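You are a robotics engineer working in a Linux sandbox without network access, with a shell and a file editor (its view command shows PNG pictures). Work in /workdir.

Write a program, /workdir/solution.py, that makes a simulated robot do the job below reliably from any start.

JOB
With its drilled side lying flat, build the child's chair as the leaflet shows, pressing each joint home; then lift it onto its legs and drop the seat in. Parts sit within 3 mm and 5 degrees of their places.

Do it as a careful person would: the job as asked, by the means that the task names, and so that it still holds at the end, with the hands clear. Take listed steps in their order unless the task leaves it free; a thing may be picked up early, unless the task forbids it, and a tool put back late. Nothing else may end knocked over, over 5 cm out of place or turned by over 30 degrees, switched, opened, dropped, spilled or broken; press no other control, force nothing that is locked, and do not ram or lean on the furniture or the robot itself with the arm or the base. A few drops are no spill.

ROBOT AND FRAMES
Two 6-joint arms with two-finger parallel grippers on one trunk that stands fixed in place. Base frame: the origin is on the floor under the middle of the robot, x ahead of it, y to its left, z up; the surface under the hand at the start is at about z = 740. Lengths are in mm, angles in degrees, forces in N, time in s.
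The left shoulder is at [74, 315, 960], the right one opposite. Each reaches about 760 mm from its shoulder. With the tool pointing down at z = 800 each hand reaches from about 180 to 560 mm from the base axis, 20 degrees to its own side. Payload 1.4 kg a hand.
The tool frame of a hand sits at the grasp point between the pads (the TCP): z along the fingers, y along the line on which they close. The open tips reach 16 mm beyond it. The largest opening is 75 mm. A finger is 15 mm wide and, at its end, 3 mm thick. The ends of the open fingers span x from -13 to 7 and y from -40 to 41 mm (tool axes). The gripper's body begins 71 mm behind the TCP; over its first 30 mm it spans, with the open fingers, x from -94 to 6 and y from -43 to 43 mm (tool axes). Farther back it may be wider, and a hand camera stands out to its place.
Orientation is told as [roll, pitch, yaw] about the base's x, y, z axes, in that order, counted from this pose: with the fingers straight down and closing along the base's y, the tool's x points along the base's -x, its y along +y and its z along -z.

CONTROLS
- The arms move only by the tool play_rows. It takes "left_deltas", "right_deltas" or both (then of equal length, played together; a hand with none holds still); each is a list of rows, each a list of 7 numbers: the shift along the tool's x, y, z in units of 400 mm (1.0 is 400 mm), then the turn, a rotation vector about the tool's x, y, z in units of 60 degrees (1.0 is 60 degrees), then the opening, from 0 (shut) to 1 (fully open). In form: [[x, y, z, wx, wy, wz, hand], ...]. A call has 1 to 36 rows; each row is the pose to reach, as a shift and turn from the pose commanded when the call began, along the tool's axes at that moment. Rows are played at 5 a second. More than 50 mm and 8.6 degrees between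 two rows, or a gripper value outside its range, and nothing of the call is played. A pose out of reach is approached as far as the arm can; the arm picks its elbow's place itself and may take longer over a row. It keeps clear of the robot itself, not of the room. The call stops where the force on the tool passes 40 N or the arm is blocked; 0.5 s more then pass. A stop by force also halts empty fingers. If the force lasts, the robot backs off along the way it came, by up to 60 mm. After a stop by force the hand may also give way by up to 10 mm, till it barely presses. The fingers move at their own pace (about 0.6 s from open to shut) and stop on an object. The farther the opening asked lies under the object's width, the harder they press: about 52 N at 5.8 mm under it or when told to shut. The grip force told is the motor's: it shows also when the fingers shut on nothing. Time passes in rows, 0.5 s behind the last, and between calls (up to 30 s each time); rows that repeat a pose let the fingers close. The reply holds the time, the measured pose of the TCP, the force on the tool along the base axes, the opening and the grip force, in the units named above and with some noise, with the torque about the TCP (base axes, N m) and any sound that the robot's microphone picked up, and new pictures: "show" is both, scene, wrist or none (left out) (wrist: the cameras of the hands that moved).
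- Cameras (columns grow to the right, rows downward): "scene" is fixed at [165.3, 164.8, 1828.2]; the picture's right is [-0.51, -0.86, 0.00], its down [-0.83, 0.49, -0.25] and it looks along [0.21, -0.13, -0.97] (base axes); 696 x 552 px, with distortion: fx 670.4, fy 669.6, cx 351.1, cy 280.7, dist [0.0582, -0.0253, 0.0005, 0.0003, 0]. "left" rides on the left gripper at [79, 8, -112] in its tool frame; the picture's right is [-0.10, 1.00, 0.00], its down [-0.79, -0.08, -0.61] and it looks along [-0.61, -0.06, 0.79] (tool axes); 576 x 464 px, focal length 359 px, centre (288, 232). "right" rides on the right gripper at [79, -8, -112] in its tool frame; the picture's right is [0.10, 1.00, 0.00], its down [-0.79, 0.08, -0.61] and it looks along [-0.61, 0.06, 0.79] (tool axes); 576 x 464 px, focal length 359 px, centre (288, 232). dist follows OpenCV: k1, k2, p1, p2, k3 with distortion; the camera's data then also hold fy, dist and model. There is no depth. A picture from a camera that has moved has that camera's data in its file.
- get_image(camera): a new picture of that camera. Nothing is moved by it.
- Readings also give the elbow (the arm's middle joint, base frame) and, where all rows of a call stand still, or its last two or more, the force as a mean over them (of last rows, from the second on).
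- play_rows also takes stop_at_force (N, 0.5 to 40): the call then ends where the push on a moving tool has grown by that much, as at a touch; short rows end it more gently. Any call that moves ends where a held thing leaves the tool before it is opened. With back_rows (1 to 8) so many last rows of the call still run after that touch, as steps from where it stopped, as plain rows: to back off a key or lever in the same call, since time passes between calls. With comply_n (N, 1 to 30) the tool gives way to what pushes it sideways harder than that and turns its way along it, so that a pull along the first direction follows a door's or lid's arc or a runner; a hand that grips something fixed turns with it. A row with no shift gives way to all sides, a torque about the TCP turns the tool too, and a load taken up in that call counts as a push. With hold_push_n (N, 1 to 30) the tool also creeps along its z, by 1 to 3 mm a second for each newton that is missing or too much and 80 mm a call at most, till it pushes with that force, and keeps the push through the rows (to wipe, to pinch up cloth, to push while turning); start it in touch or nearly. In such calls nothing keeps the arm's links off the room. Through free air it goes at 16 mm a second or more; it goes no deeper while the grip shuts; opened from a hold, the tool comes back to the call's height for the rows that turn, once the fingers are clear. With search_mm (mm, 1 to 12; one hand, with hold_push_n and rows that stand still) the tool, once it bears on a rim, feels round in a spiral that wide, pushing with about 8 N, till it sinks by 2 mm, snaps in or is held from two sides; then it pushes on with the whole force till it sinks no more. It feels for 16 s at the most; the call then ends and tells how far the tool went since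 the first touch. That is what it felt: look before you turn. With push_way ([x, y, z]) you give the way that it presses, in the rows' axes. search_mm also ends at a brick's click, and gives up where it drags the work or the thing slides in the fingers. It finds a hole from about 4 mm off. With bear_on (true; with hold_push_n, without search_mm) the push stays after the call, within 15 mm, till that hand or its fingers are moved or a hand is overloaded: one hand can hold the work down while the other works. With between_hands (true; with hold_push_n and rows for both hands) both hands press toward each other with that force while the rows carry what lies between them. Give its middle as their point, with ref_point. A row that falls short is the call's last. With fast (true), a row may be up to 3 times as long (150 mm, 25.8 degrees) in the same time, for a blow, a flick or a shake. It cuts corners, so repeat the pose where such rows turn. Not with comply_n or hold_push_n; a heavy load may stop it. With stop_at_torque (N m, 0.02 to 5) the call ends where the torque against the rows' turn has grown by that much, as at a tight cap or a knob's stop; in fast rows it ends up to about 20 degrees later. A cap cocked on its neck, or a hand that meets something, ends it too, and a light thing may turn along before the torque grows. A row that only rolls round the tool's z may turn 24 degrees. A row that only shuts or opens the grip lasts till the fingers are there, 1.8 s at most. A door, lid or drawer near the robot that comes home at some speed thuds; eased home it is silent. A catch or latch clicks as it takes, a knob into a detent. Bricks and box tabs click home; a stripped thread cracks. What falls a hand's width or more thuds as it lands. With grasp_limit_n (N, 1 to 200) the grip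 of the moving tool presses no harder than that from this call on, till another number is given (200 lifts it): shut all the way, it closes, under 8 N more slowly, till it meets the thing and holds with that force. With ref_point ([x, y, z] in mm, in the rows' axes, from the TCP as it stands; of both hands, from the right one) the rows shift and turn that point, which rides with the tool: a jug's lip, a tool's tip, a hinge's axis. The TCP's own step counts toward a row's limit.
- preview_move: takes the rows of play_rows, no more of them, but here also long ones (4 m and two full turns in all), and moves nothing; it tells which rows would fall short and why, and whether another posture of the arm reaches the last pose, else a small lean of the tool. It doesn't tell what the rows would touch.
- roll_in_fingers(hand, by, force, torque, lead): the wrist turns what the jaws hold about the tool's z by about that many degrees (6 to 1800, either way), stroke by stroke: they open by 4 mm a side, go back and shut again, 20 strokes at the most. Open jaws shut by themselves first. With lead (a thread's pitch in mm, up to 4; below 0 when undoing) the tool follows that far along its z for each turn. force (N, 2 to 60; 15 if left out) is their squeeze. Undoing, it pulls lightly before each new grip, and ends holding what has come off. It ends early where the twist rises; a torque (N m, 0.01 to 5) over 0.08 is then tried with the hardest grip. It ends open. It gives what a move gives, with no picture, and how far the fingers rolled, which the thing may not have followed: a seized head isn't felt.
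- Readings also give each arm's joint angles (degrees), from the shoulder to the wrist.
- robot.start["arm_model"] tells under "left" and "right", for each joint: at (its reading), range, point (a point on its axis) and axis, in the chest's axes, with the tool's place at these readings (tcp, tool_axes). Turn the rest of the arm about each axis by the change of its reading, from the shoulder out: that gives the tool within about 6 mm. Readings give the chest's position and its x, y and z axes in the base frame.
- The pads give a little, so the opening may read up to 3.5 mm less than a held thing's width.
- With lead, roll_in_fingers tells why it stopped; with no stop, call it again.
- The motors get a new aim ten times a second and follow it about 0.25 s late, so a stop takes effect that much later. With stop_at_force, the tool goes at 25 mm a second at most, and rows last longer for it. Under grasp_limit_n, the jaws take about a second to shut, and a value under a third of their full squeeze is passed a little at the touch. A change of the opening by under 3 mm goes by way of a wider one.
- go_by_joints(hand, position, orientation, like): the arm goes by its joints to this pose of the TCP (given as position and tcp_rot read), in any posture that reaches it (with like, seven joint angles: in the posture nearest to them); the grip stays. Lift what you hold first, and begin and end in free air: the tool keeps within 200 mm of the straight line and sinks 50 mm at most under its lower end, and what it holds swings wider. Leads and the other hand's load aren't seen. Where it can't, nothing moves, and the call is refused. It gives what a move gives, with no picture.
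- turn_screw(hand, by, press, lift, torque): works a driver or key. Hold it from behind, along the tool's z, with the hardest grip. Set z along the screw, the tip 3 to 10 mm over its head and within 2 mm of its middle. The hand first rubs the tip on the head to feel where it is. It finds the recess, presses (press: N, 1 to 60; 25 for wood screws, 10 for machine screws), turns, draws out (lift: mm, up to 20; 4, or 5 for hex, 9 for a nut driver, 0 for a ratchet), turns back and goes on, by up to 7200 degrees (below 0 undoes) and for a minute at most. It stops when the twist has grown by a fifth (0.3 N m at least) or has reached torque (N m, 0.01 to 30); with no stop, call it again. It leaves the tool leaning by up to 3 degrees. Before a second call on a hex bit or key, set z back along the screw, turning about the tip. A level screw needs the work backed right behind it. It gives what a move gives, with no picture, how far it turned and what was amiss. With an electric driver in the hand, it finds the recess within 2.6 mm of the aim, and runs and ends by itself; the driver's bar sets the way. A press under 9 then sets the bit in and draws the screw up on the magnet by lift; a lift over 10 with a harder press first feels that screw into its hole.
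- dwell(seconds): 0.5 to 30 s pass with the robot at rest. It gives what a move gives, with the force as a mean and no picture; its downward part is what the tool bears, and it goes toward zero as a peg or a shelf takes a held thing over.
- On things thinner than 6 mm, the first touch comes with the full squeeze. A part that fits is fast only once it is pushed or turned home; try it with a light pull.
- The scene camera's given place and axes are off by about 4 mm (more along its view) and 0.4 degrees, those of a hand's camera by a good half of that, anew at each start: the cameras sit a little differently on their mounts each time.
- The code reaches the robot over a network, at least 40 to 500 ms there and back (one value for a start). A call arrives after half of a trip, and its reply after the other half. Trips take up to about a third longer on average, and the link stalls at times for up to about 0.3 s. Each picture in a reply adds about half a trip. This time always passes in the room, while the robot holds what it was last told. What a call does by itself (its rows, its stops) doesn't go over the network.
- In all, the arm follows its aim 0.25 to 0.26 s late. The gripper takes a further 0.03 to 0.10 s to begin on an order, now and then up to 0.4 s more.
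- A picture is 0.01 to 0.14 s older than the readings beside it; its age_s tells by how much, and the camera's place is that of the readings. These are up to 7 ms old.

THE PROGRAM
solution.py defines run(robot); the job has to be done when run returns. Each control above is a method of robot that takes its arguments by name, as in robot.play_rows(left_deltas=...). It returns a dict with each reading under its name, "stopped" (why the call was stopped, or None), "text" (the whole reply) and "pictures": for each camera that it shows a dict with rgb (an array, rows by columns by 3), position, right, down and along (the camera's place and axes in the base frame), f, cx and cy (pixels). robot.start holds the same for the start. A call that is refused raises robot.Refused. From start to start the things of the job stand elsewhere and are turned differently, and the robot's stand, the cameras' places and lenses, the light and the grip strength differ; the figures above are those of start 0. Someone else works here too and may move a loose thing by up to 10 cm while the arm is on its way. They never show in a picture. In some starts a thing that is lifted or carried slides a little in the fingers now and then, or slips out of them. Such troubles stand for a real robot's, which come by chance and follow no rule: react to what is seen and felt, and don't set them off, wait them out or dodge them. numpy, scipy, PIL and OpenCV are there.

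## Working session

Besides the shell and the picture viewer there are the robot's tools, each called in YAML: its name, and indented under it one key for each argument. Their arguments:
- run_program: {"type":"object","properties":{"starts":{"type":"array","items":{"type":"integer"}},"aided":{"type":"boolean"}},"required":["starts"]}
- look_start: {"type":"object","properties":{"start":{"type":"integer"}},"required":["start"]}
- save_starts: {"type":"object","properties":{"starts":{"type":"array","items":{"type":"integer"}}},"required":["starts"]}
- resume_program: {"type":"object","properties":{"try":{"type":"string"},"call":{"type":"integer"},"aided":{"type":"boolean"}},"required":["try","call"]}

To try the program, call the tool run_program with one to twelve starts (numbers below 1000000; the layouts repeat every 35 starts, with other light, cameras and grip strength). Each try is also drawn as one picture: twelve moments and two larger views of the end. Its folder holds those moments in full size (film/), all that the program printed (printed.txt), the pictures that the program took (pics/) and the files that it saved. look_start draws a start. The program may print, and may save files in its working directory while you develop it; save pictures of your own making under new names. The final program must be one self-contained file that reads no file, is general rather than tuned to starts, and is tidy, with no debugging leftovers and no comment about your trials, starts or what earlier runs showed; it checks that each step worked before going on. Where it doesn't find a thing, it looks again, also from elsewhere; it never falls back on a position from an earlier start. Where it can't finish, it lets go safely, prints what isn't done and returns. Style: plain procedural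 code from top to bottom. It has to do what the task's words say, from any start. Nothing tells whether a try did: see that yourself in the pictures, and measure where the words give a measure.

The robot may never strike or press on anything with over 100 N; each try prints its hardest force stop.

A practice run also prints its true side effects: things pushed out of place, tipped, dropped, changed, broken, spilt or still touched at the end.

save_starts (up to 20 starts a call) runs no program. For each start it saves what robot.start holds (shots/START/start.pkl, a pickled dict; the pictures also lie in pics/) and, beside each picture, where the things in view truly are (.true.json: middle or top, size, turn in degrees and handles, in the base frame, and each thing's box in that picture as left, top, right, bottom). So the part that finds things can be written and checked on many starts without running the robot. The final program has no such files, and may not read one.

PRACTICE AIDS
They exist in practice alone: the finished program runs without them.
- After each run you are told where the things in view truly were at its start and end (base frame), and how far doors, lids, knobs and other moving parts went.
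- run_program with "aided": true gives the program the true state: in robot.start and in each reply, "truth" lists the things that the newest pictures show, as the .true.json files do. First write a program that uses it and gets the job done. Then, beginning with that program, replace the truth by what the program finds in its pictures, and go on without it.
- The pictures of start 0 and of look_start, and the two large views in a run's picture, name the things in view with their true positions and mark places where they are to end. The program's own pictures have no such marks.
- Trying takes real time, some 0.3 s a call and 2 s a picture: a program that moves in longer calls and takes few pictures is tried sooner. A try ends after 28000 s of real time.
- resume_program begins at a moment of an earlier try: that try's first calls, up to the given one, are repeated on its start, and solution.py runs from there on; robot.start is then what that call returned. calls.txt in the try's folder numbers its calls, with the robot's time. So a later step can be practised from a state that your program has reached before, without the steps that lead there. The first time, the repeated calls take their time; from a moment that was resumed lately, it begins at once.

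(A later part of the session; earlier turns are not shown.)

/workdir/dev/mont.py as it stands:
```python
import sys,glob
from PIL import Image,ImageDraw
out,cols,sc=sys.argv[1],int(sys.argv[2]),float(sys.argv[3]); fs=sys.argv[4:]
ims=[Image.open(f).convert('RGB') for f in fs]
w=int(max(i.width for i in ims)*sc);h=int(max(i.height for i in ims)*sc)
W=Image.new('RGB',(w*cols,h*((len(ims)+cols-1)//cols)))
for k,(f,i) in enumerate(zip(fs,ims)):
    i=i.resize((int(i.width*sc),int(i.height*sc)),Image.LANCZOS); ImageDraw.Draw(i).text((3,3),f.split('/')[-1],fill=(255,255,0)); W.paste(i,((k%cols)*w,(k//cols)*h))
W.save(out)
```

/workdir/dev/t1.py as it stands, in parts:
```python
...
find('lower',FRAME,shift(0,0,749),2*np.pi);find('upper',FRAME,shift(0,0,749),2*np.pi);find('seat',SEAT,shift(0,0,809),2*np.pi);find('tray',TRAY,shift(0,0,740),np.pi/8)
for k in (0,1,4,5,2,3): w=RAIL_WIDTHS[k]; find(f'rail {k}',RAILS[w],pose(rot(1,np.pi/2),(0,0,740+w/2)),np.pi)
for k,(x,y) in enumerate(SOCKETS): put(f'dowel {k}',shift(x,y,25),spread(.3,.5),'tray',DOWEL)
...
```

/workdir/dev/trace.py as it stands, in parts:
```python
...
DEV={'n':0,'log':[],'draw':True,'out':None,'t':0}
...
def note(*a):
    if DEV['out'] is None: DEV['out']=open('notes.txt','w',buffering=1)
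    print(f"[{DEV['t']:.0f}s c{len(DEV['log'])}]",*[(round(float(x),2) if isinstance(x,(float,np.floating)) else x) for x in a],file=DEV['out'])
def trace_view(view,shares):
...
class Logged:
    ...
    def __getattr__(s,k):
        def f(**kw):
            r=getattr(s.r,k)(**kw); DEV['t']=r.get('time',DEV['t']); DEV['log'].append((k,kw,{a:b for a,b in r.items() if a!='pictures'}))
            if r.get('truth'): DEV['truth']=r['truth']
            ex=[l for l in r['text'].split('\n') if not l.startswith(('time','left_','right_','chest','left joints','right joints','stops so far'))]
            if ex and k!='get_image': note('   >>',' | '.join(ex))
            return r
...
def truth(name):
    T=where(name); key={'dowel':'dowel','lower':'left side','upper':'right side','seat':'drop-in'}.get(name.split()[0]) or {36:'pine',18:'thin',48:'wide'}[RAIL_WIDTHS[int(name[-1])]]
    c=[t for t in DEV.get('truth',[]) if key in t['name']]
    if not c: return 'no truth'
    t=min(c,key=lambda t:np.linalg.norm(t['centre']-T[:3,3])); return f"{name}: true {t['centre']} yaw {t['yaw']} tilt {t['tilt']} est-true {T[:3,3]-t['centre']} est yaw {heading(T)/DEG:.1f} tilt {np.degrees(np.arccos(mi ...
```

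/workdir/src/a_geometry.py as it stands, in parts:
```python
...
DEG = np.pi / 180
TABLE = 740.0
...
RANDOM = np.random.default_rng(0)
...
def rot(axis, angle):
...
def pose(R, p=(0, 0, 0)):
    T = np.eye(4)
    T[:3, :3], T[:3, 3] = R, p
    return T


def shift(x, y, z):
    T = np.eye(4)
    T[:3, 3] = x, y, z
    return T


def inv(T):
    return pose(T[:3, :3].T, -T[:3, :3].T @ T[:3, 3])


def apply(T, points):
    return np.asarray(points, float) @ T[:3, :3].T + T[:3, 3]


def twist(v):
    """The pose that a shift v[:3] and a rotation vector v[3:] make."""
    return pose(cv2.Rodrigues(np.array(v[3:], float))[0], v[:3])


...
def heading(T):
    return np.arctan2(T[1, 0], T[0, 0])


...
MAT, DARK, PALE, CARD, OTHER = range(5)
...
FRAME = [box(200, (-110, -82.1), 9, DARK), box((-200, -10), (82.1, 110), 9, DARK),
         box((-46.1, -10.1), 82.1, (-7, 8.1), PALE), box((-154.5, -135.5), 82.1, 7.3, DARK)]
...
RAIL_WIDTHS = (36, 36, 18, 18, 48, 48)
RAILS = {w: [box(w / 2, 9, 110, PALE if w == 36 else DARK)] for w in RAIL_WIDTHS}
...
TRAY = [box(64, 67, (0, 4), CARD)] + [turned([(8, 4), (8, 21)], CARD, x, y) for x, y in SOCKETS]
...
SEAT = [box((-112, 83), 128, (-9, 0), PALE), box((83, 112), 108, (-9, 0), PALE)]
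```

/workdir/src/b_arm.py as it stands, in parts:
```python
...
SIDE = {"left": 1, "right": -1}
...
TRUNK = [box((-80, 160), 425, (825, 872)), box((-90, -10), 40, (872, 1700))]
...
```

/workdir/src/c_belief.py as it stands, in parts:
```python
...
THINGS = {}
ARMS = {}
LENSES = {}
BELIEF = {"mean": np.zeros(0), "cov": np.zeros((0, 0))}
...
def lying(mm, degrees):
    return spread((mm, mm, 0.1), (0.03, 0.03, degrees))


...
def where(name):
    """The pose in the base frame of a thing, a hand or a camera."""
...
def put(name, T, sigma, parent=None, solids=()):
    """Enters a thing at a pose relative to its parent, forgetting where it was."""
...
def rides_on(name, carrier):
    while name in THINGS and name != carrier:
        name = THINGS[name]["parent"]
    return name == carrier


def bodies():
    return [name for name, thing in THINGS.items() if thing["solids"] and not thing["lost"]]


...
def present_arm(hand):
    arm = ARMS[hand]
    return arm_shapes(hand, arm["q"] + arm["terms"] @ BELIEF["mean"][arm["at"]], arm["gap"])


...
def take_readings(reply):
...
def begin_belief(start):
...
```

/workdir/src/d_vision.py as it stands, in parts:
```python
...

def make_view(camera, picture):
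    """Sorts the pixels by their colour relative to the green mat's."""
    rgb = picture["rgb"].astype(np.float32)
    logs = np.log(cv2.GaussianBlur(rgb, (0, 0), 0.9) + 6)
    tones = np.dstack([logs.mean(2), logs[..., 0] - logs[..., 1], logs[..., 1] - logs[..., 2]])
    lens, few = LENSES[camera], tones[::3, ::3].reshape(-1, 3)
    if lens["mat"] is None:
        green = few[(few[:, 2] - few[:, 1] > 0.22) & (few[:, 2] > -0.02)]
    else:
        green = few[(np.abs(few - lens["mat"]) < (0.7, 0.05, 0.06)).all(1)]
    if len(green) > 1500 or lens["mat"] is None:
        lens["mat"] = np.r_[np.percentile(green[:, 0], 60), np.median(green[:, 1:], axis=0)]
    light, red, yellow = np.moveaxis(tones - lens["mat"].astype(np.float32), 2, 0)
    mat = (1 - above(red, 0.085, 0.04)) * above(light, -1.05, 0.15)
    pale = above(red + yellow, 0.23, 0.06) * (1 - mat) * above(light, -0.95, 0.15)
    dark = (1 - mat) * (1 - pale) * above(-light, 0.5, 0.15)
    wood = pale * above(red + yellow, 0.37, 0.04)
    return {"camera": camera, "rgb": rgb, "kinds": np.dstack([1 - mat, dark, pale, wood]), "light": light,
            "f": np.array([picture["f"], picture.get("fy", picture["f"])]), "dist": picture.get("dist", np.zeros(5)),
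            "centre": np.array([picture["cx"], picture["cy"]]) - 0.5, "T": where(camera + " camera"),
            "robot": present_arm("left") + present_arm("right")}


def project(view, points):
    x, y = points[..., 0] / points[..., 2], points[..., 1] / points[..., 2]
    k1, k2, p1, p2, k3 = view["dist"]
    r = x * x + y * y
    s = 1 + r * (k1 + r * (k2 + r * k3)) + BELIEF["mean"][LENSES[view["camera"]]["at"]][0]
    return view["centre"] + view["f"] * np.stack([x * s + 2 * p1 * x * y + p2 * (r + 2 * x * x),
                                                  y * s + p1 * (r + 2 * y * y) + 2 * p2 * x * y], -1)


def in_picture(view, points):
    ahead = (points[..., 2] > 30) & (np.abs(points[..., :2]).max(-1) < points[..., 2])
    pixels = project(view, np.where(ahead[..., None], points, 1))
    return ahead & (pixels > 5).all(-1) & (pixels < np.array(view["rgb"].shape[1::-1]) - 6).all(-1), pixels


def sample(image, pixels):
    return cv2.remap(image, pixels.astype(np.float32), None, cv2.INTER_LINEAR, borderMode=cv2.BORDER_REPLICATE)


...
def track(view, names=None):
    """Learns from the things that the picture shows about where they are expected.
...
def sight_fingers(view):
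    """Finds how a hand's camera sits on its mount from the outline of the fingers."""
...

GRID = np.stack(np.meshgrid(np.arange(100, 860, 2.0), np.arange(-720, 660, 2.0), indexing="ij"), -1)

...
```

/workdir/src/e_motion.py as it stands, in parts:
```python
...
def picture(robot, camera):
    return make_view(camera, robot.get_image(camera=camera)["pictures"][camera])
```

View /workdir/v/m.png

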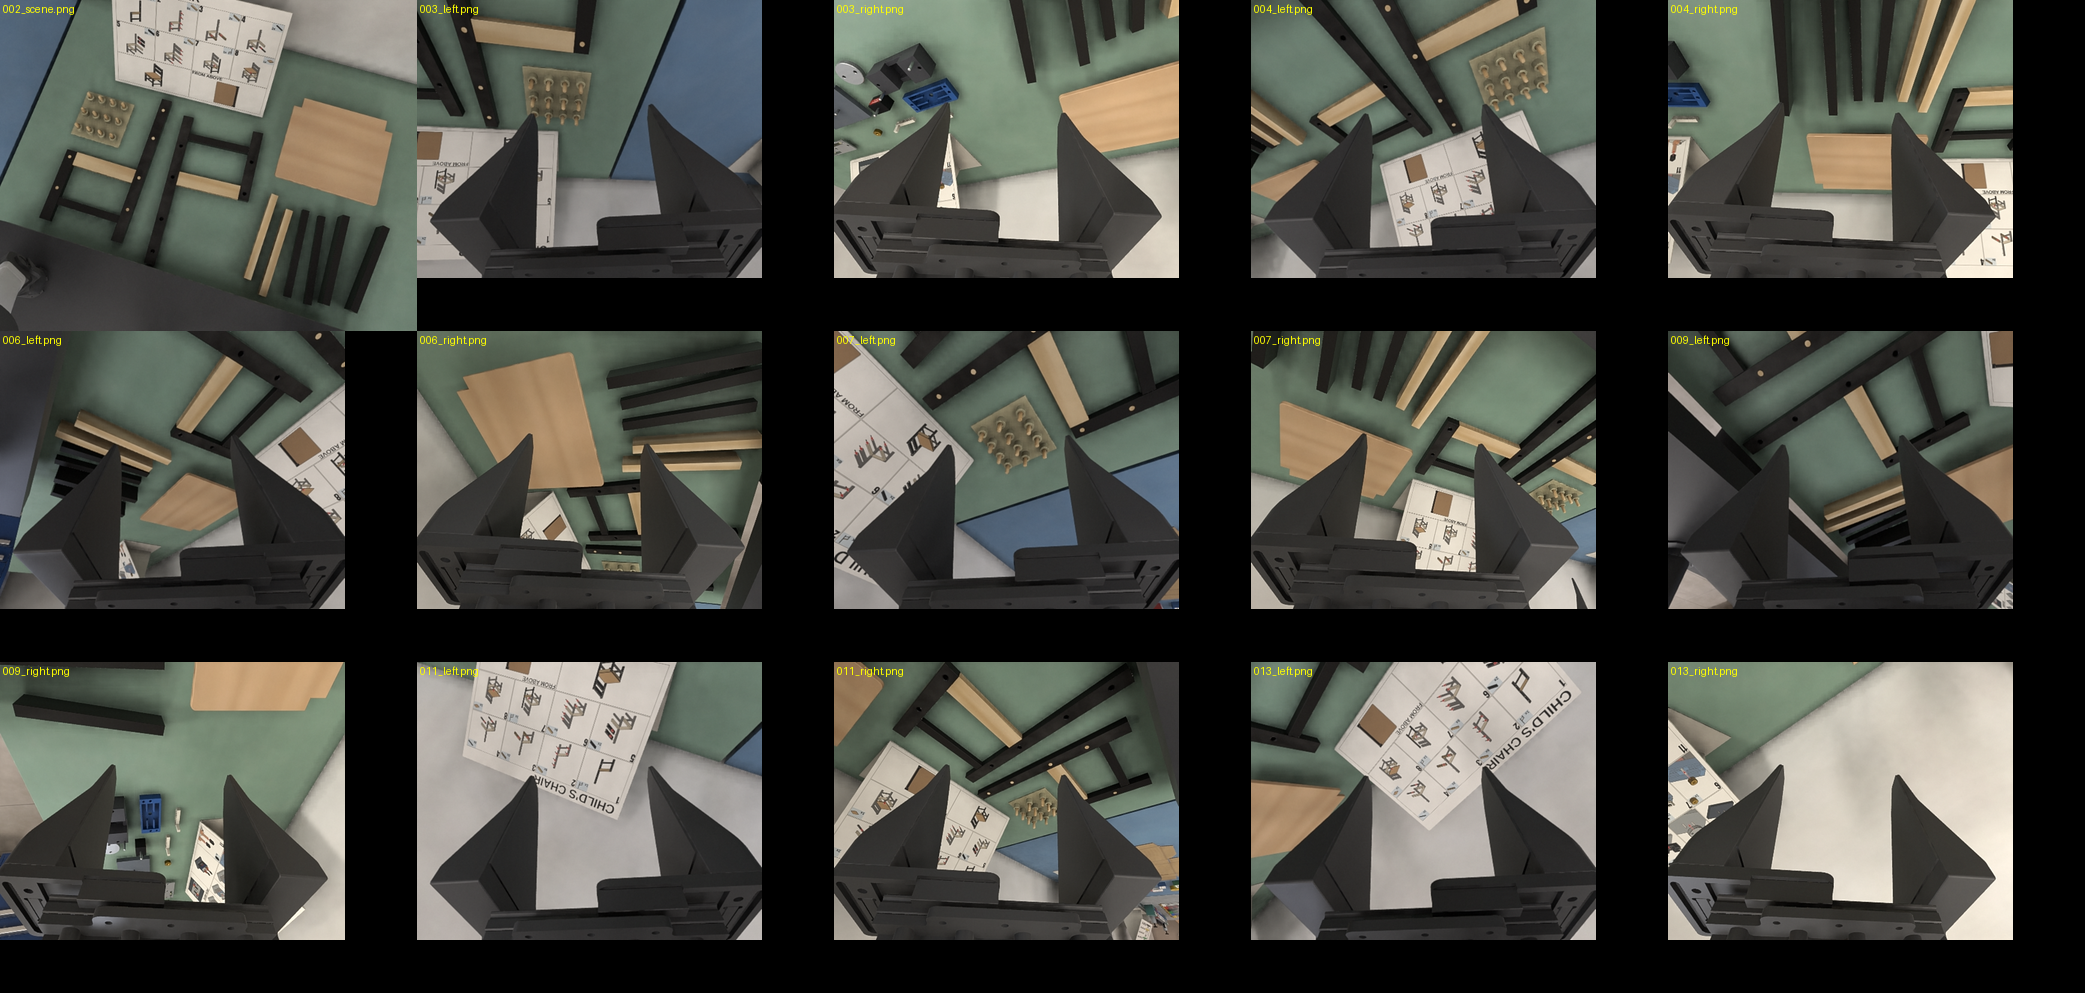

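```bash
cd /workdir; export OMP_NUM_THREADS=1; python3 - <<'E'
s=open('src/d_vision.py').read()
i=s.index('GRID = np.stack')
s=s[:i]
open('src/d_vision.py','w').write(s)
open('src/d_zfind.py','w').write('''# ---------------------------------------------------------------- finding things

GRID = np.stack(np.meshgrid(np.arange(100, 860, 2.0), np.arange(-760, 660, 2.0), indexing="ij"), -1)


def silhouette(view, shapes):
    """Which pixels of a view the shapes cover."""
    image = np.zeros(view["rgb"].shape[:2], np.uint8)
    back = inv(view["T"])
    for T, solids in shapes:
        for s in solids:
            X = apply(back @ T, s["corners"])
            if (np.abs(X[:, :2]).max(1) > 1.1 * X[:, 2]).any():
                X = apply(back @ T, s["points"])
                X = X[np.abs(X[:, :2]).max(1) < (1.1 if view["camera"] == "scene" else 8) * X[:, 2]]
            if len(X):
                cv2.fillConvexPoly(image, cv2.convexHull(np.round(project(view, X) * 16).astype(np.int32)), 1, shift=4)
    return image


def grown(mask, cells):
    return cv2.dilate(mask.astype(np.uint8), np.ones((2 * cells + 1,) * 2)) > 0


def evidence(view, name):
    """For each pixel: above 0 if it has a colour of the thing and no other thing explains it, below 0 on bare mat."""
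    colours = {min(s["colour"], PALE) for s in THINGS[name]["solids"] if s["colour"] != OTHER}
    score = 2 * (view["kinds"][..., 0] - 1)
    for colour in colours:
        others = [(where(n), [s for s in THINGS[n]["solids"] if s["colour"] == OTHER or min(s["colour"], PALE) == colour])
                  for n in bodies() if not rides_on(n, name) and n != "room"]
        score += view["kinds"][..., colour] * ~grown(silhouette(view, others), 2)
    return score


def slice_at(view, layer, height):
    """A picture layer carried onto a level plane, and where the view sees that plane."""
    seen, pixels = in_picture(view, apply(inv(view["T"]), np.dstack([GRID, np.full(GRID.shape[:2], height)])))
    return sample(layer, pixels), seen & (sample(view["hidden"].astype(np.uint8), pixels) == 0)


def footprint(shapes, size=GRID.shape[:2], origin=GRID[0, 0]):
    """The shapes from above, drawn on a grid of 2 mm."""
    image = np.zeros(size, np.uint8)
    for T, solids in shapes:
        for s in solids:
            cells = (apply(T, s["corners"])[:, 1::-1] - origin[::-1]) / 2
            cv2.fillConvexPoly(image, cv2.convexHull(np.round(cells * 16).astype(np.int32)), 1, shift=4)
    return image > 0


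def likely_poses(views, layers, solids, rest, turn, allowed):
    """Where a thing that rests in the pose rest, turned by up to turn, may lie."""
    corners = apply(rest, np.vstack([s["corners"] for s in solids]))
    values, seen = zip(*(slice_at(view, layer, corners[:, 2].max() - 3) for view, layer in zip(views, layers)))
    values = ((np.array(values) * seen).sum(0) / np.maximum(np.sum(seen, axis=0), 1)).astype(np.float32)
    half = int(np.linalg.norm(corners[:, :2], axis=1).max() / 2) + 6
    best, best_yaw = np.zeros(values.shape, np.float32), np.zeros(values.shape)
    for yaw in np.arange(0, turn, max(3 * DEG, 3 / half)):
        body = footprint([(pose(rot(2, yaw)) @ rest, solids)], (2 * half + 1,) * 2, np.full(2, -2.0 * half))
        rim = grown(body, 4) & ~body
        score = cv2.filter2D(values, -1, (body / body.sum() - 0.4 * rim / rim.sum()).astype(np.float32)) * allowed
        best_yaw[score > best] = yaw
        best = np.maximum(best, score)
    poses, least = [], max(0.3, 0.55 * best.max())
    while best.max() > least and len(poses) < 5:
        cell = np.unravel_index(best.argmax(), best.shape)
        poses.append(pose(rot(2, best_yaw[cell]), (*GRID[cell], 0)) @ rest)
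        best[np.linalg.norm(GRID - GRID[cell], axis=2) < 30] = 0
        best[footprint([(poses[-1], solids)])] = 0
    return poses


def covered(views, layers, T, solids):
    """The evidence that a thing covers in the views, and how many pixels that is."""
    masks = [silhouette(view, [(T, solids)]) & ~view["hidden"] for view in views]
    areas = [cv2.countNonZero(mask) for mask in masks]
    return sum(cv2.mean(layer, mask)[0] * area for layer, mask, area in zip(layers, masks, areas)), sum(areas)


def best_fit(views, name, rests, turn, allowed, tilt=0):
    """The pose, out of those that the rests give, in which a thing explains the views best, or None."""
    solids = [s for s in THINGS[name]["solids"] if s["colour"] != OTHER][:1 if name == "tray" else 4]
    for view in views:
        view["hidden"] = grown(silhouette(view, view["robot"] + [(np.eye(4), TRUNK)]), 7)
    layers = [evidence(view, name) for view in views]
    size = max(s["radius"] for s in solids)
    fits = []
    for rest in rests:
        for T in likely_poses(views, layers, solids, rest, turn, allowed):
            score = covered(views, layers, T, solids)
            for step in np.geomspace(10, 1, 250 if tilt else 120):
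                v = RANDOM.normal(size=6) * (1, 1, tilt, tilt / size, tilt / size, 1 / size) * step * RANDOM.integers(0, 2, 6)
                other = pose(twist(v)[:3, :3] @ T[:3, :3], T[:3, 3] + v[:3])
                score, T = max((score, T), (covered(views, layers, other, solids), other), key=lambda pair: pair[0][0])
            note('    cand', name, T[:3, 3], heading(T) / DEG, score[0], score[0] / (score[1] + 1))  #DEV
            if score[0] > 0.3 * score[1] + 10:
                fits.append((score[0] ** 2 / score[1], T))
    return max(fits, key=lambda fit: fit[0])[1] if fits else None


def mat_map(views):
    """Where any of the views shows the bare mat."""
    mat = np.zeros(GRID.shape[:2], bool)
    for view in views:
        view["hidden"] = grown(silhouette(view, view["robot"] + [(np.eye(4), TRUNK)]), 7)
        values, seen = slice_at(view, view["green"], TABLE)
        mat |= ~grown(~(seen & (values > 0.5)), 2)
    return grown(mat, 2)


''')
s=open('src/d_vision.py').read()
s=s.replace('''"kinds": np.dstack([1 - mat, dark, pale, wood]), "light": light,''','''"kinds": np.dstack([1 - mat, dark, pale, wood]),
            "green": mat * (np.abs(yellow) < 0.1),''')
open('src/d_vision.py','w').write(s)
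E
cat > dev/off.py <<'E'
import os; os.environ["OMP_NUM_THREADS"]=os.environ["OPENBLAS_NUM_THREADS"]="1"
import glob,pickle,sys,time
exec(''.join(open(f).read() for f in sorted(glob.glob('/workdir/src/[a-y]_*.py')))+open('/workdir/dev/trace.py').read())
def fresh():
    THINGS.clear(); ARMS.clear(); LENSES.clear(); BELIEF.update(mean=np.zeros(0),cov=np.zeros((0,0)))
E
cat > dev/t2.py <<'E'
exec(open('/workdir/dev/off.py').read())
os.makedirs('/tmp/t2',exist_ok=True); os.chdir('/tmp/t2')
for s in sys.argv[1:]:
    fresh(); t0=time.time(); start,out=pickle.load(open(f'/workdir/runs/009_start{s}/survey.pkl','rb')); DEV['truth']=sum([r['truth'] for r in out],[])
    begin_belief(start); take_readings(out[0]); v=make_view('scene',out[0]['pictures']['scene']); views=[v]
    def find(name,solids,rest,turn,views):
        put(name,np.eye(4),np.zeros(6),solids=solids); P=best_fit(views,name,[rest],turn,table)
        if P is None: THINGS[name]['lost']=True; print(s,name,'NOT FOUND'); return
        put(name,P,lying(5,1.5)); track(v,[name])
    def hull(m):
        im=np.zeros(m.shape,'u1'); cv2.fillConvexPoly(im,cv2.convexHull(cv2.findNonZero(m.astype('u1'))),1); return im>0
    table=hull(mat_map(views))
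    find('lower',FRAME,shift(0,0,749),2*np.pi,views);find('upper',FRAME,shift(0,0,749),2*np.pi,views);find('seat',SEAT,shift(0,0,809),2*np.pi,views)
    for k in (6,4,3,2,5,1):
        take_readings(out[k])
        for h in SIDE:
            w=make_view(h,out[k]['pictures'][h]); sight_fingers(w); track(w); views.append(w)
    mat=mat_map(views); table=hull(mat); cv2.imwrite(f'mat{s}.png',mat.astype('u1')*255)
    find('tray',TRAY,shift(0,0,740),np.pi/2,[x for x in views if x['camera']!='right'])
    for k in (4,5,0,1,2,3):
        w=RAIL_WIDTHS[k]; find(f'rail {k}',RAILS[w],pose(rot(1,np.pi/2),(0,0,740+w/2)),np.pi,[x for x in views if x['camera']!='left'])
    print(s,time.time()-t0,where('tray')[:2,3],heading(where('tray'))/DEG,where('lower')[:2,3],where('upper')[:2,3],where('seat')[:2,3],[round(heading(where(n))/DEG) for n in ('lower','upper','seat')])
    for n in bodies():
        if 'rail' in n: print('  ',where(n)[:2,3],truth(n)[:85])
    trace_view(v,{}); os.rename(f"v{DEV['n']:03d}_scene.jpg",f'sc{s}.jpg')
E
python3 dev/t2.py 0 4 8 27; grep cand /tmp/t2/notes.txt | head -40
```

```text
Traceback (most recent call last):
  File "/workdir/dev/t2.py", line 5, in <module>
    begin_belief(start); take_readings(out[0]); v=make_view('scene',out[0]['pictures']['scene']); views=[v]
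                         ~~~~~~~~~~~~~^^^^^^^^
  File "<string>", line 347, in take_readings
  File "<string>", line 341, in read_pose
KeyError: 'left_tcp_rot'
grep: /tmp/t2/notes.txt: No such file or directory
```

```bash
cd /workdir; sed -i "s|take_readings(out\[0\]);|take_readings(pickle.load(open(f'/workdir/runs/009_start{s}/log.pkl','rb'))[1][0][2]);|" dev/t2.py; python3 dev/t2.py 0 4 8 27; grep cand /tmp/t2/notes.txt | head -40
```

```text
0 23.848198175430298 [493.29 328.93] 0.1226077813852375 [376.3  261.26] [422.33   1.85] [ 576.28 -281.21] [0, 3, 0]
   [ 327.03 -424.9 ] no truth
   [ 306.13 -352.07] no truth
   [ 303.55 -160.74] rail 0: true [303.0, -159.0, 758.0] yaw -93.0 tilt 90 est-true [ 0.55 -1.74  0.  ] es
   [ 302.83 -207.12] rail 1: true [302.0, -206.0, 758.0] yaw -87.0 tilt 90 est-true [ 0.83 -1.12  0.  ] es
   [ 328.03 -256.2 ] no truth
   [ 338.61 -305.31] no truth
4 rail 4 NOT FOUND
4 rail 5 NOT FOUND
4 29.786911010742188 [545.29 233.66] -0.0672632243172926 [ 535.67 -419.72] [ 467.8  -427.43] [ 626.78 -386.08] [177, -9, -84]
   [ 371.86 -282.59] rail 0: true [376.0, -304.0, 758.0] yaw -87.0 tilt 90 est-true [-4.14 21.41  0.  ] es
   [419.15 -84.96] rail 1: true [369.0, -257.0, 758.0] yaw -87.0 tilt 90 est-true [ 50.15 172.04   0.  ]
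   [ 346.88 -413.08] no truth
   [534.84  58.26] no truth
8 25.636715412139893 [582.81 177.67] -2.3264541712078617 [ 530.97 -463.78] [ 438.38 -137.87] [ 624.15 -430.51] [-179, -7, 0]
   [505.6   23.52] no truth
   [293.87 122.9 ] no truth
   [ 357.64 -367.41] rail 0: true [359.0, -365.0, 758.0] yaw -91.0 tilt 90 est-true [-1.36 -2.41 -0.  ] es
   [ 341.2  -306.89] rail 1: true [343.0, -305.0, 758.0] yaw -90.0 tilt 90 est-true [-1.8  -1.89 -0.  ] es
   [ 325.2  -409.46] no truth
   [ 375.34 -608.  ] no truth
27 rail 1 NOT FOUND
27 22.77467942237854 [488.83 278.72] -0.020426932569077624 [ 509.07 -393.85] [ 477.84 -405.94] [ 570.21 -332.07] [-179, 180, 0]
   [ 316.85 -405.6 ] no truth
   [ 303.   -468.56] no truth
   [ 721.51 -112.31] rail 0: true [319.0, -204.0, 758.0] yaw -89.0 tilt 90 est-true [402.51  91.69   0.  ]
   [ 274.6  -344.77] rail 2: true [316.0, -295.0, 749.0] yaw -89.0 tilt 90 est-true [-41.4  -49.77  -0.  ]
   [290.59 306.28] rail 3: true [316.0, -295.0, 749.0] yaw -89.0 tilt 90 est-true [-25.41 601.28  -0.  ]
[0s c0]     cand lower [423.63   1.51 749.  ] 3.17 7847.59 0.76
[0s c0]     cand lower [377.59 260.93 749.  ] 0.48 9623.41 0.85
[0s c0]     cand upper [424.     1.97 749.  ] 3.22 7711.01 0.74
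[0s c0]     cand seat [ 579.19 -280.73  809.  ] 0.41 18807.81 0.99
[0s c0]     cand tray [495.29 330.02 740.  ] -0.12 5896.97 0.89
[0s c0]     cand rail 4 [ 340.12 -299.84  764.  ] 1.88 -26.29 -0.01
[0s c0]     cand rail 4 [ 328.   -423.84  764.  ] -0.55 3389.51 0.72
[0s c0]     cand rail 4 [ 304.31 -352.23  764.  ] 0.84 3691.61 0.57
[0s c0]     cand rail 4 [ 329.36 -252.4   764.  ] 178.5 418.06 0.08
[0s c0]     cand rail 4 [ 299.38 -401.01  764.  ] -27.54 343.87 0.07
[0s c0]     cand rail 5 [ 339.71 -299.9   764.  ] 1.62 -50.28 -0.01
[0s c0]     cand rail 5 [ 304.48 -352.18  764.  ] 1.0 3682.3 0.56
[0s c0]     cand rail 5 [ 328.81 -252.02  764.  ] 179.48 396.66 0.08
[0s c0]     cand rail 0 [ 303.37 -206.49  758.  ] 2.78 5099.46 0.92
[0s c0]     cand rail 0 [ 303.57 -161.07  758.  ] 176.42 5725.44 0.92
[0s c0]     cand rail 0 [ 303.85 -161.21  758.  ] 176.15 5716.3 0.92
[0s c0]     cand rail 1 [ 301.88 -207.68  758.  ] 2.13 5101.26 0.92
[0s c0]     cand rail 2 [ 339.41 -306.16  749.  ] -1.22 2254.47 0.75
[0s c0]     cand rail 2 [ 328.52 -254.95  749.  ] 175.92 2795.9 0.76
[0s c0]     cand rail 3 [ 340.37 -305.79  749.  ] -1.62 2235.88 0.74
[0s c0]     cand lower [ 536.56 -419.72  749.  ] 176.03 3429.81 0.83
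[0s c0]     cand lower [ 545.47 -422.11  749.  ] 177.86 3417.88 0.83
[0s c0]     cand lower [ 536.   -421.72  749.  ] 178.03 3445.89 0.83
[0s c0]     cand lower [ 444.   -106.14  749.  ] -3.23 2253.99 0.79
[0s c0]     cand lower [ 463.78 -419.4   749.  ] -13.25 3182.2 0.78
[0s c0]     cand upper [ 444.82 -103.68  749.  ] -3.0 2223.13 0.78
[0s c0]     cand upper [ 581.51 -422.86  749.  ] 173.88 2765.86 0.69
[0s c0]     cand upper [ 467.8  -427.43  749.  ] -8.83 2881.57 0.7
[0s c0]     cand upper [ 579.28 -426.59  749.  ] 175.84 2758.59 0.68
[0s c0]     cand upper [ 577.42 -425.22  749.  ] 174.51 2778.93 0.69
[0s c0]     cand seat [ 623.21 -385.72  809.  ] -82.88 3291.18 0.54
[0s c0]     cand tray [544.65 233.08 740.  ] 0.0 3791.91 0.89
[0s c0]     cand rail 4 [ 500.84 -197.24  764.  ] -177.93 166.42 0.08
[0s c0]     cand rail 4 [515.07  70.23 764.  ] -3.28 399.83 0.22
[0s c0]     cand rail 4 [ 349.78 -360.73  764.  ] 3.17 -1458.34 -0.15
[0s c0]     cand rail 4 [ 334.3  -436.78  764.  ] 17.17 1541.36 0.17
[0s c0]     cand rail 4 [ 373.26 -176.69  764.  ] 173.43 207.21 0.14
[0s c0]     cand rail 5 [ 484.29 -199.51  764.  ] -178.98 215.87 0.11
[0s c0]     cand rail 5 [495.61  70.2  764.  ] -4.17 351.08 0.21
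[0s c0]     cand rail 5 [ 352.78 -359.92  764.  ] 2.69 -1441.29 -0.15
```

```bash
cd /workdir; python3 dev/mont.py v/m.png 4 0.62 $(for s in 4 8 21 27 30 31 15 3; do ls runs/009_start$s/pics/*scene.png | tail -1; done) /tmp/t2/mat0.png
```

```text
(no output)
```

View /workdir/v/m.png

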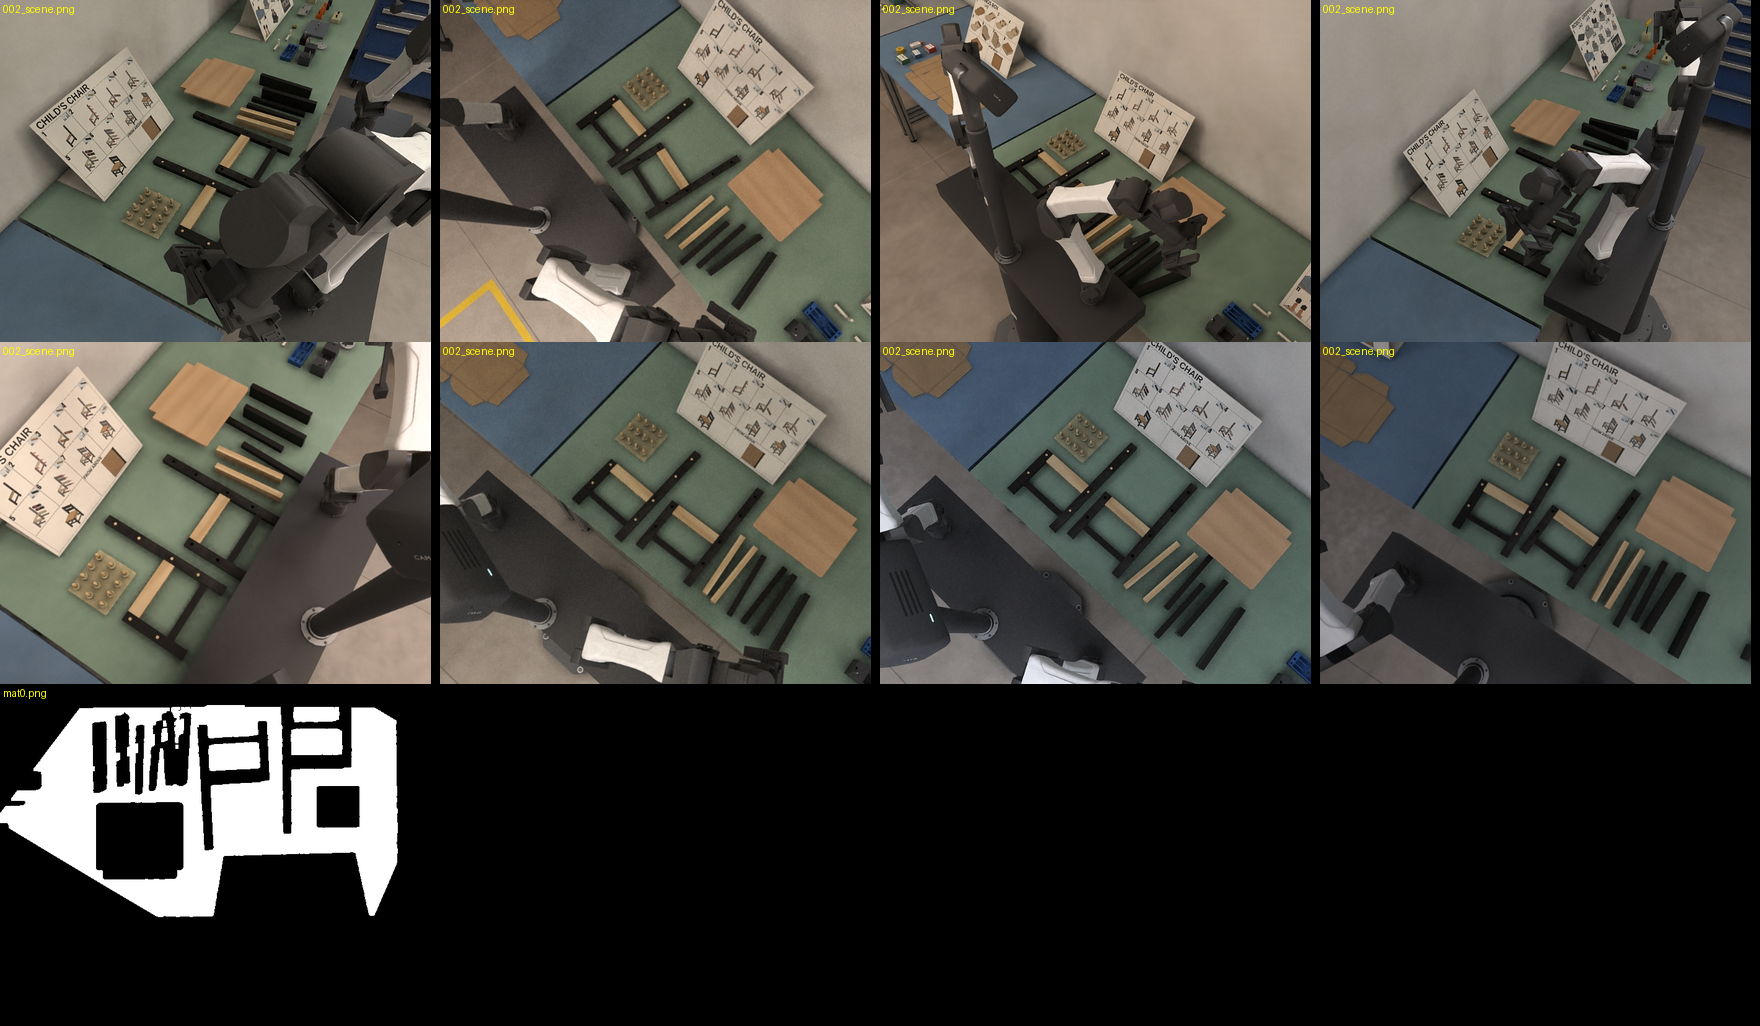

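```bash
cd /workdir; export OMP_NUM_THREADS=1; python3 - <<'E'
s=open('src/d_zfind.py').read()
a=s.index('def evidence'); b=s.index('def slice_at')
s=s[:a]+'''def evidence(view, name, colour):
    """For each pixel: above 0 if it has this colour and no other thing explains it, below 0 on bare mat."""
    others = [(where(n), [s for s in THINGS[n]["solids"] if s["colour"] != OTHER and min(s["colour"], PALE) == colour])
              for n in bodies() if not rides_on(n, name)]
    return 2 * (view["kinds"][..., 0] - 1) + view["kinds"][..., colour] * ~grown(silhouette(view, others), 2)


'''+s[b:]
a=s.index('def likely_poses'); b=s.index('def mat_map')
s=s[:a]+'''def likely_poses(views, parts, rest, turn, allowed):
    """Scores and poses at which a thing may lie that rests in the pose rest, turned by up to turn."""
    corners = apply(rest, np.vstack([s["corners"] for solids, _ in parts for s in solids]))
    maps = []
    for _, layers in parts:
        values, seen = zip(*(slice_at(view, layer, corners[:, 2].max() - 3) for view, layer in zip(views, layers)))
        maps.append(((np.array(values) * seen).sum(0) / np.maximum(np.sum(seen, axis=0), 1)).astype(np.float32))
    half = int(np.linalg.norm(corners[:, :2], axis=1).max() / 2) + 6
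    best, best_yaw = np.zeros(GRID.shape[:2], np.float32), np.zeros(GRID.shape[:2])
    for yaw in np.arange(0, turn, max(3 * DEG, 3 / half)):
        score = 0
        for (solids, _), values in zip(parts, maps):
            body = footprint([(pose(rot(2, yaw)) @ rest, solids)], (2 * half + 1,) * 2, np.full(2, -2.0 * half))
            rim = grown(body, 4) & ~body
            kernel = (body / body.sum() - 0.4 * rim / rim.sum()) / len(parts)
            score = score + cv2.filter2D(values, -1, kernel.astype(np.float32)) * allowed
        best_yaw[score > best] = yaw
        best = np.maximum(best, score)
    poses, least = [], max(0.3, 0.55 * best.max())
    while best.max() > least and len(poses) < 5:
        cell = np.unravel_index(best.argmax(), best.shape)
        poses.append((best[cell], pose(rot(2, best_yaw[cell]), (*GRID[cell], 0)) @ rest))
        best[np.linalg.norm(GRID - GRID[cell], axis=2) < 30] = 0
        best[footprint([(poses[-1][1], solids) for solids, _ in parts])] = 0
    return poses


def covered(views, parts, T):
    """The evidence that a thing covers in the views, and how many pixels that is."""
    total = np.zeros(2)
    for solids, layers in parts:
        for view, layer in zip(views, layers):
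            mask = silhouette(view, [(T, solids)]) & ~view["hidden"]
            total += np.array([cv2.mean(layer, mask)[0], 1]) * cv2.countNonZero(mask)
    return total


def best_fit(views, name, rests, turn, allowed, tilt=0):
    """The pose, out of those that the rests give, in which a thing explains the views best, or None."""
    solids = [s for s in THINGS[name]["solids"] if s["colour"] != OTHER][:1 if name == "tray" else 4]
    parts = [([s for s in solids if min(s["colour"], PALE) == colour], [evidence(view, name, colour) for view in views])
             for colour in {min(s["colour"], PALE) for s in solids}]
    size = max(s["radius"] for s in solids)
    fits = []
    for rest in rests:
        for promise, T in likely_poses(views, parts, rest, turn, allowed):
            score = covered(views, parts, T)
            for step in np.geomspace(10, 1, 250 if tilt else 120):
                v = RANDOM.normal(size=6) * (1, 1, tilt, tilt / size, tilt / size, 1 / size) * step * RANDOM.integers(0, 2, 6)
                other = pose(twist(v)[:3, :3] @ T[:3, :3], T[:3, 3] + v[:3])
                score, T = max((score, T), (covered(views, parts, other), other), key=lambda pair: pair[0][0])
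            note('    cand', name, T[:3, 3], heading(T) / DEG, promise, score[0], score[0] / (score[1] + 1))  #DEV
            if score[0] > 0.3 * score[1] + 10:
                fits.append((promise * score[0] ** 2 / score[1], T))
    return max(fits, key=lambda fit: fit[0])[1] if fits else None


'''+s[b:]
s=s.replace('''        view["hidden"] = grown(silhouette(view, view["robot"] + [(np.eye(4), TRUNK)]), 7)
''','')
s=s.replace('''def mat_map''','''def merged(views):
    """One scene view out of several, with the arms left out where possible."""
    shown = np.array([~view["hidden"] for view in views], np.float32)[..., None] + 1e-4
    rgb = sum(view["rgb"] * weight for view, weight in zip(views, shown)) / shown.sum(0)
    return dict(views[0], hidden=shown.max(0)[..., 0] < 1, **sorted_pixels("scene", rgb))


def mat_map''')
open('src/d_zfind.py','w').write(s)
s=open('src/d_vision.py').read()
s=s.replace('''def make_view(camera, picture):
    """Sorts the pixels by their colour relative to the green mat's."""
    rgb = picture["rgb"].astype(np.float32)
''','''def sorted_pixels(camera, rgb):
    """Sorts the pixels by their colour relative to the green mat's."""
''')
a=s.index('    return {"camera": camera'); b=s.index('def project')
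s=s[:a]+'''    return {"rgb": rgb, "kinds": np.dstack([1 - mat, dark, pale, wood]), "green": mat * (np.abs(yellow) < 0.1)}


def make_view(camera, picture):
    view = {"camera": camera, "f": np.array([picture["f"], picture.get("fy", picture["f"])]),
            "dist": picture.get("dist", np.zeros(5)), "centre": np.array([picture["cx"], picture["cy"]]) - 0.5,
            "T": where(camera + " camera"), **sorted_pixels(camera, picture["rgb"].astype(np.float32))}
    view["hidden"] = grown(silhouette(view, present_arm("left") + present_arm("right") + [(np.eye(4), TRUNK)]), 9)
    return view


'''+s[b:]
open('src/d_vision.py','w').write(s)
s=open('dev/t2.py').read()
s=s.replace("begin_belief(start);","begin_belief(start); v0=make_view('scene',start['pictures']['scene']);").replace("v=make_view('scene',out[0]['pictures']['scene']);","v=merged([v0,make_view('scene',out[0]['pictures']['scene'])]);")
s=s.replace(";find('seat',SEAT,shift(0,0,809),2*np.pi,views)","").replace("find('lower'","find('seat',SEAT,shift(0,0,809),2*np.pi,views);find('lower'")
open('dev/t2.py','w').write(s)
E
python3 dev/t2.py 4 8 27 21 | cut -c1-120; grep "cand [slu]" /tmp/t2/notes.txt | head -40
```

```text
4 rail 1 NOT FOUND
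4 26.48014497756958 [543.08 231.72] -0.5154884762756605 [ 439.32 -105.82] [ 348.97 -272.49] [ 631.34 -363.86] [-3, 100, 
   [ 370.55 -510.23] no truth
   [ 329.45 -433.79] no truth
   [ 360.37 -254.74] rail 0: true [369.0, -257.0, 758.0] yaw -87.0 tilt 90 est-true [-8.63  2.26 -0.  ] es
   [531.66  56.74] no truth
   [ 359.21 -349.85] no truth
8 rail 4 NOT FOUND
8 rail 5 NOT FOUND
8 31.22703504562378 [540.11 180.6 ] 0.021115487533668605 [ 438.68 -137.32] [441.06 124.54] [ 623.22 -430.78] [-7, 0, 0]
   [ 356.95 -366.85] rail 0: true [359.0, -365.0, 758.0] yaw -91.0 tilt 90 est-true [-2.05 -1.85 -0.  ] es
   [ 340.76 -306.07] rail 1: true [343.0, -305.0, 758.0] yaw -90.0 tilt 90 est-true [-2.24 -1.07 -0.  ] es
   [ 324.59 -408.47] no truth
   [ 383.17 -504.28] no truth
27 upper NOT FOUND
27 rail 1 NOT FOUND
27 39.664530754089355 [489.22 276.83] 0.14391118803121314 [408.73 200.8 ] [0. 0.] [ 571.13 -333.48] [-1, 0, 0]
   [ 316.34 -445.23] no truth
   [ 248.54 -403.59] no truth
   [ 716.69 -109.57] rail 0: true [319.0, -204.0, 758.0] yaw -89.0 tilt 90 est-true [397.69  94.43   0.  ]
   [300.9   50.05] rail 2: true [316.0, -295.0, 749.0] yaw -89.0 tilt 90 est-true [-15.1  345.05   0.  ]
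   [ 217.6  -346.44] rail 3: true [316.0, -295.0, 749.0] yaw -89.0 tilt 90 est-true [-98.4  -51.44   0.  ]
21 39.07418608665466 [492.16 366.55] -0.25429301953077343 [397.73 302.84] [ 323.79 -118.8 ] [ 567.4  -245.84] [-1, -80, 
   [ 283.73 -391.46] no truth
   [ 279.71 -319.88] no truth
   [ 266.49 -157.44] rail 0: true [276.0, -145.0, 758.0] yaw -91.0 tilt 90 est-true [ -9.51 -12.44  -0.  ]
   [309.41 -85.91] rail 1: true [313.0, -76.0, 758.0] yaw -90.0 tilt 90 est-true [-3.59 -9.91  0.  ] est
   [ 297.28 -269.52] no truth
   [483.96 -42.47] no truth
[0s c0]     cand seat [ 627.79 -370.66  809.  ] -93.71 1.2 4441.14 0.72
[0s c0]     cand lower [ 444.62 -105.94  749.  ] -3.34 0.96 3161.19 0.74
[0s c0]     cand lower [ 372.55 -340.22  749.  ] -84.35 0.55 1875.34 0.42
[0s c0]     cand upper [ 348.97 -272.49  749.  ] 99.98 0.47 1571.42 0.36
[0s c0]     cand upper [ 379.89 -333.5   749.  ] -77.34 0.45 856.87 0.19
[0s c0]     cand upper [ 349.27 -275.63  749.  ] 99.55 0.41 1555.68 0.35
[0s c0]     cand upper [ 369.97 -293.19  749.  ] 82.74 0.4 1013.58 0.22
[0s c0]     cand upper [ 372.81 -338.52  749.  ] -82.67 0.38 847.74 0.19
[0s c0]     cand seat [ 624.31 -432.    809.  ] -0.44 1.47 12961.21 0.99
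[0s c0]     cand lower [445.17 120.   749.  ] 0.1 1.24 3061.0 0.56
[0s c0]     cand lower [ 441.72 -138.66  749.  ] -8.27 1.21 3479.28 0.63
[0s c0]     cand lower [390.64 120.6  749.  ] -178.82 0.79 739.61 0.14
[0s c0]     cand upper [446.   124.21 749.  ] -0.11 1.25 3224.53 0.6
[0s c0]     cand upper [389.45 123.25 749.  ] -179.11 0.79 774.99 0.14
[0s c0]     cand seat [ 566.29 -332.33  809.  ] -0.56 1.15 4782.36 0.98
[0s c0]     cand lower [405.62 200.9  749.  ] -0.62 0.97 3218.58 0.67
[0s c0]     cand lower [348.28 201.25 749.  ] 178.87 0.73 1819.37 0.38
[0s c0]     cand seat [ 565.46 -248.94  809.  ] -0.16 1.3 8658.24 0.98
[0s c0]     cand lower [392.35 290.12 749.  ] -0.71 0.76 1474.38 0.61
[0s c0]     cand lower [339.18 288.6  749.  ] 179.4 0.56 577.14 0.2
[0s c0]     cand lower [ 277.88 -129.9   749.  ] 86.76 0.51 667.98 0.23
[0s c0]     cand lower [ 276.14 -190.77  749.  ] -86.79 0.51 184.25 0.13
[0s c0]     cand lower [ 324.81 -119.18  749.  ] -79.98 0.46 960.34 0.5
[0s c0]     cand upper [ 276.99 -130.93  749.  ] 86.8 0.51 665.18 0.22
[0s c0]     cand upper [ 280.27 -189.46  749.  ] -89.95 0.51 226.61 0.15
[0s c0]     cand upper [ 323.79 -118.8   749.  ] -80.01 0.45 965.93 0.5
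[0s c0]     cand upper [ 278.81 -130.43  749.  ] 87.47 0.43 670.47 0.22
[0s c0]     cand upper [ 271.37 -189.26  749.  ] -89.68 0.4 218.95 0.16
```

```bash
cd /workdir; export OMP_NUM_THREADS=1; sed -i 's|    return 2 \* (view\["kinds"\]\[..., 0\] - 1) + view|    bare = cv2.erode(1 - view["kinds"][..., 0], np.ones((3, 3)))\n    return -2 * bare + view|' src/d_zfind.py; python3 dev/t2.py 8 | cut -c1-120; cat /tmp/t2/notes.txt | cut -c1-150 | head -50;  python3 dev/mont.py v/m.png 4 0.5 /tmp/t2/v00[4-9]*jpg /tmp/t2/v01[0-5]_[lr]*.jpg
```

```text
8 35.11073088645935 [542.89 177.92] 90.0516307370168 [ 439.2 -137. ] [441.36 124.86] [ 623.96 -430.3 ] [-7, 0, 0]
   [ 319.2  -407.91] no truth
   [ 355.14 -450.68] no truth
   [ 357.67 -366.59] rail 0: true [359.0, -365.0, 758.0] yaw -91.0 tilt 90 est-true [-1.33 -1.59 -0.  ] es
   [ 341.42 -305.8 ] rail 1: true [343.0, -305.0, 758.0] yaw -90.0 tilt 90 est-true [-1.58 -0.8  -0.  ] es
   [ 383.8  -504.63] no truth
   [ 377.55 -609.07] no truth
[0s c0]     cand seat [ 624.24 -431.93  809.  ] -0.51 1.23 12994.76 0.99
[0s c0]   view 1 scene 1 
[0s c0]     cand lower [ 443.13 -138.61  749.  ] -7.5 1.14 4632.15 0.82
[0s c0]     cand lower [446.68 122.22 749.  ] 0.0 1.1 4220.87 0.77
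[0s c0]     cand lower [392.   121.78 749.  ] -180.0 0.69 1465.88 0.27
[0s c0]   view 2 scene 1 
[0s c0]     cand upper [445.58 122.91 749.  ] 0.48 1.11 4269.95 0.8
[0s c0]     cand upper [390.02 123.96 749.  ] -179.79 0.7 1470.96 0.27
[0s c0]   view 3 scene 1 
[0s c0]   view 4 left 0 
[0s c0]   view 5 right 2 
[0s c0]   view 6 left 1 
[0s c0]   view 7 right 3 
[0s c0]   view 8 left 3 
[0s c0]   view 9 right 3 
[0s c0]   view 10 left 3 
[0s c0]   view 11 right 3 
[0s c0]   view 12 left 2 
[0s c0]   view 13 right 1 
[0s c0]   view 14 left 1 
[0s c0]   view 15 right 2 
[0s c0]     cand tray [544.32 177.   740.  ] 89.77 1.2 11025.21 0.89
[0s c0]   view 16 scene 1 tray:0.63
[0s c0]     cand rail 4 [ 376.   -501.45  764.  ] 174.07 1.37 449.51 0.31
[0s c0]     cand rail 4 [ 321.7  -405.92  764.  ] 0.0 1.35 650.38 0.53
[0s c0]     cand rail 4 [ 357.22 -451.87  764.  ] 0.3 1.35 518.83 0.37
[0s c0]     cand rail 4 [ 373.01 -600.93  764.  ] 12.0 1.27 403.18 0.21
[0s c0]   view 17 scene 1 
[0s c0]     cand rail 5 [ 375.94 -500.13  764.  ] 174.86 1.37 478.25 0.33
[0s c0]     cand rail 5 [ 354.75 -450.53  764.  ] 0.94 1.33 488.5 0.35
[0s c0]     cand rail 5 [ 371.63 -600.84  764.  ] 10.98 1.27 426.91 0.23
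[0s c0]   view 18 scene 1 rail 5:0.63
[0s c0]     cand rail 0 [ 345.2  -307.87  758.  ] 0.13 1.08 962.65 0.96
[0s c0]     cand rail 0 [ 357.71 -366.    758.  ] 179.04 1.05 1083.25 0.97
[0s c0]   view 19 scene 1 
[0s c0]     cand rail 1 [ 341.55 -306.15  758.  ] -0.33 1.08 969.63 0.97
[0s c0]   view 20 scene 1 
[0s c0]     cand rail 2 [ 382.21 -504.    749.  ] 174.5 1.38 833.15 0.73
[0s c0]     cand rail 2 [ 375.67 -608.13  749.  ] 12.07 1.29 834.71 0.62
[0s c0]   view 21 scene 1 
[0s c0]     cand rail 3 [ 377.55 -609.07  749.  ] 11.64 1.29 841.78 0.63
[0s c0]   view 22 scene 0 
[0s c0]   view 23 scene 0 
```

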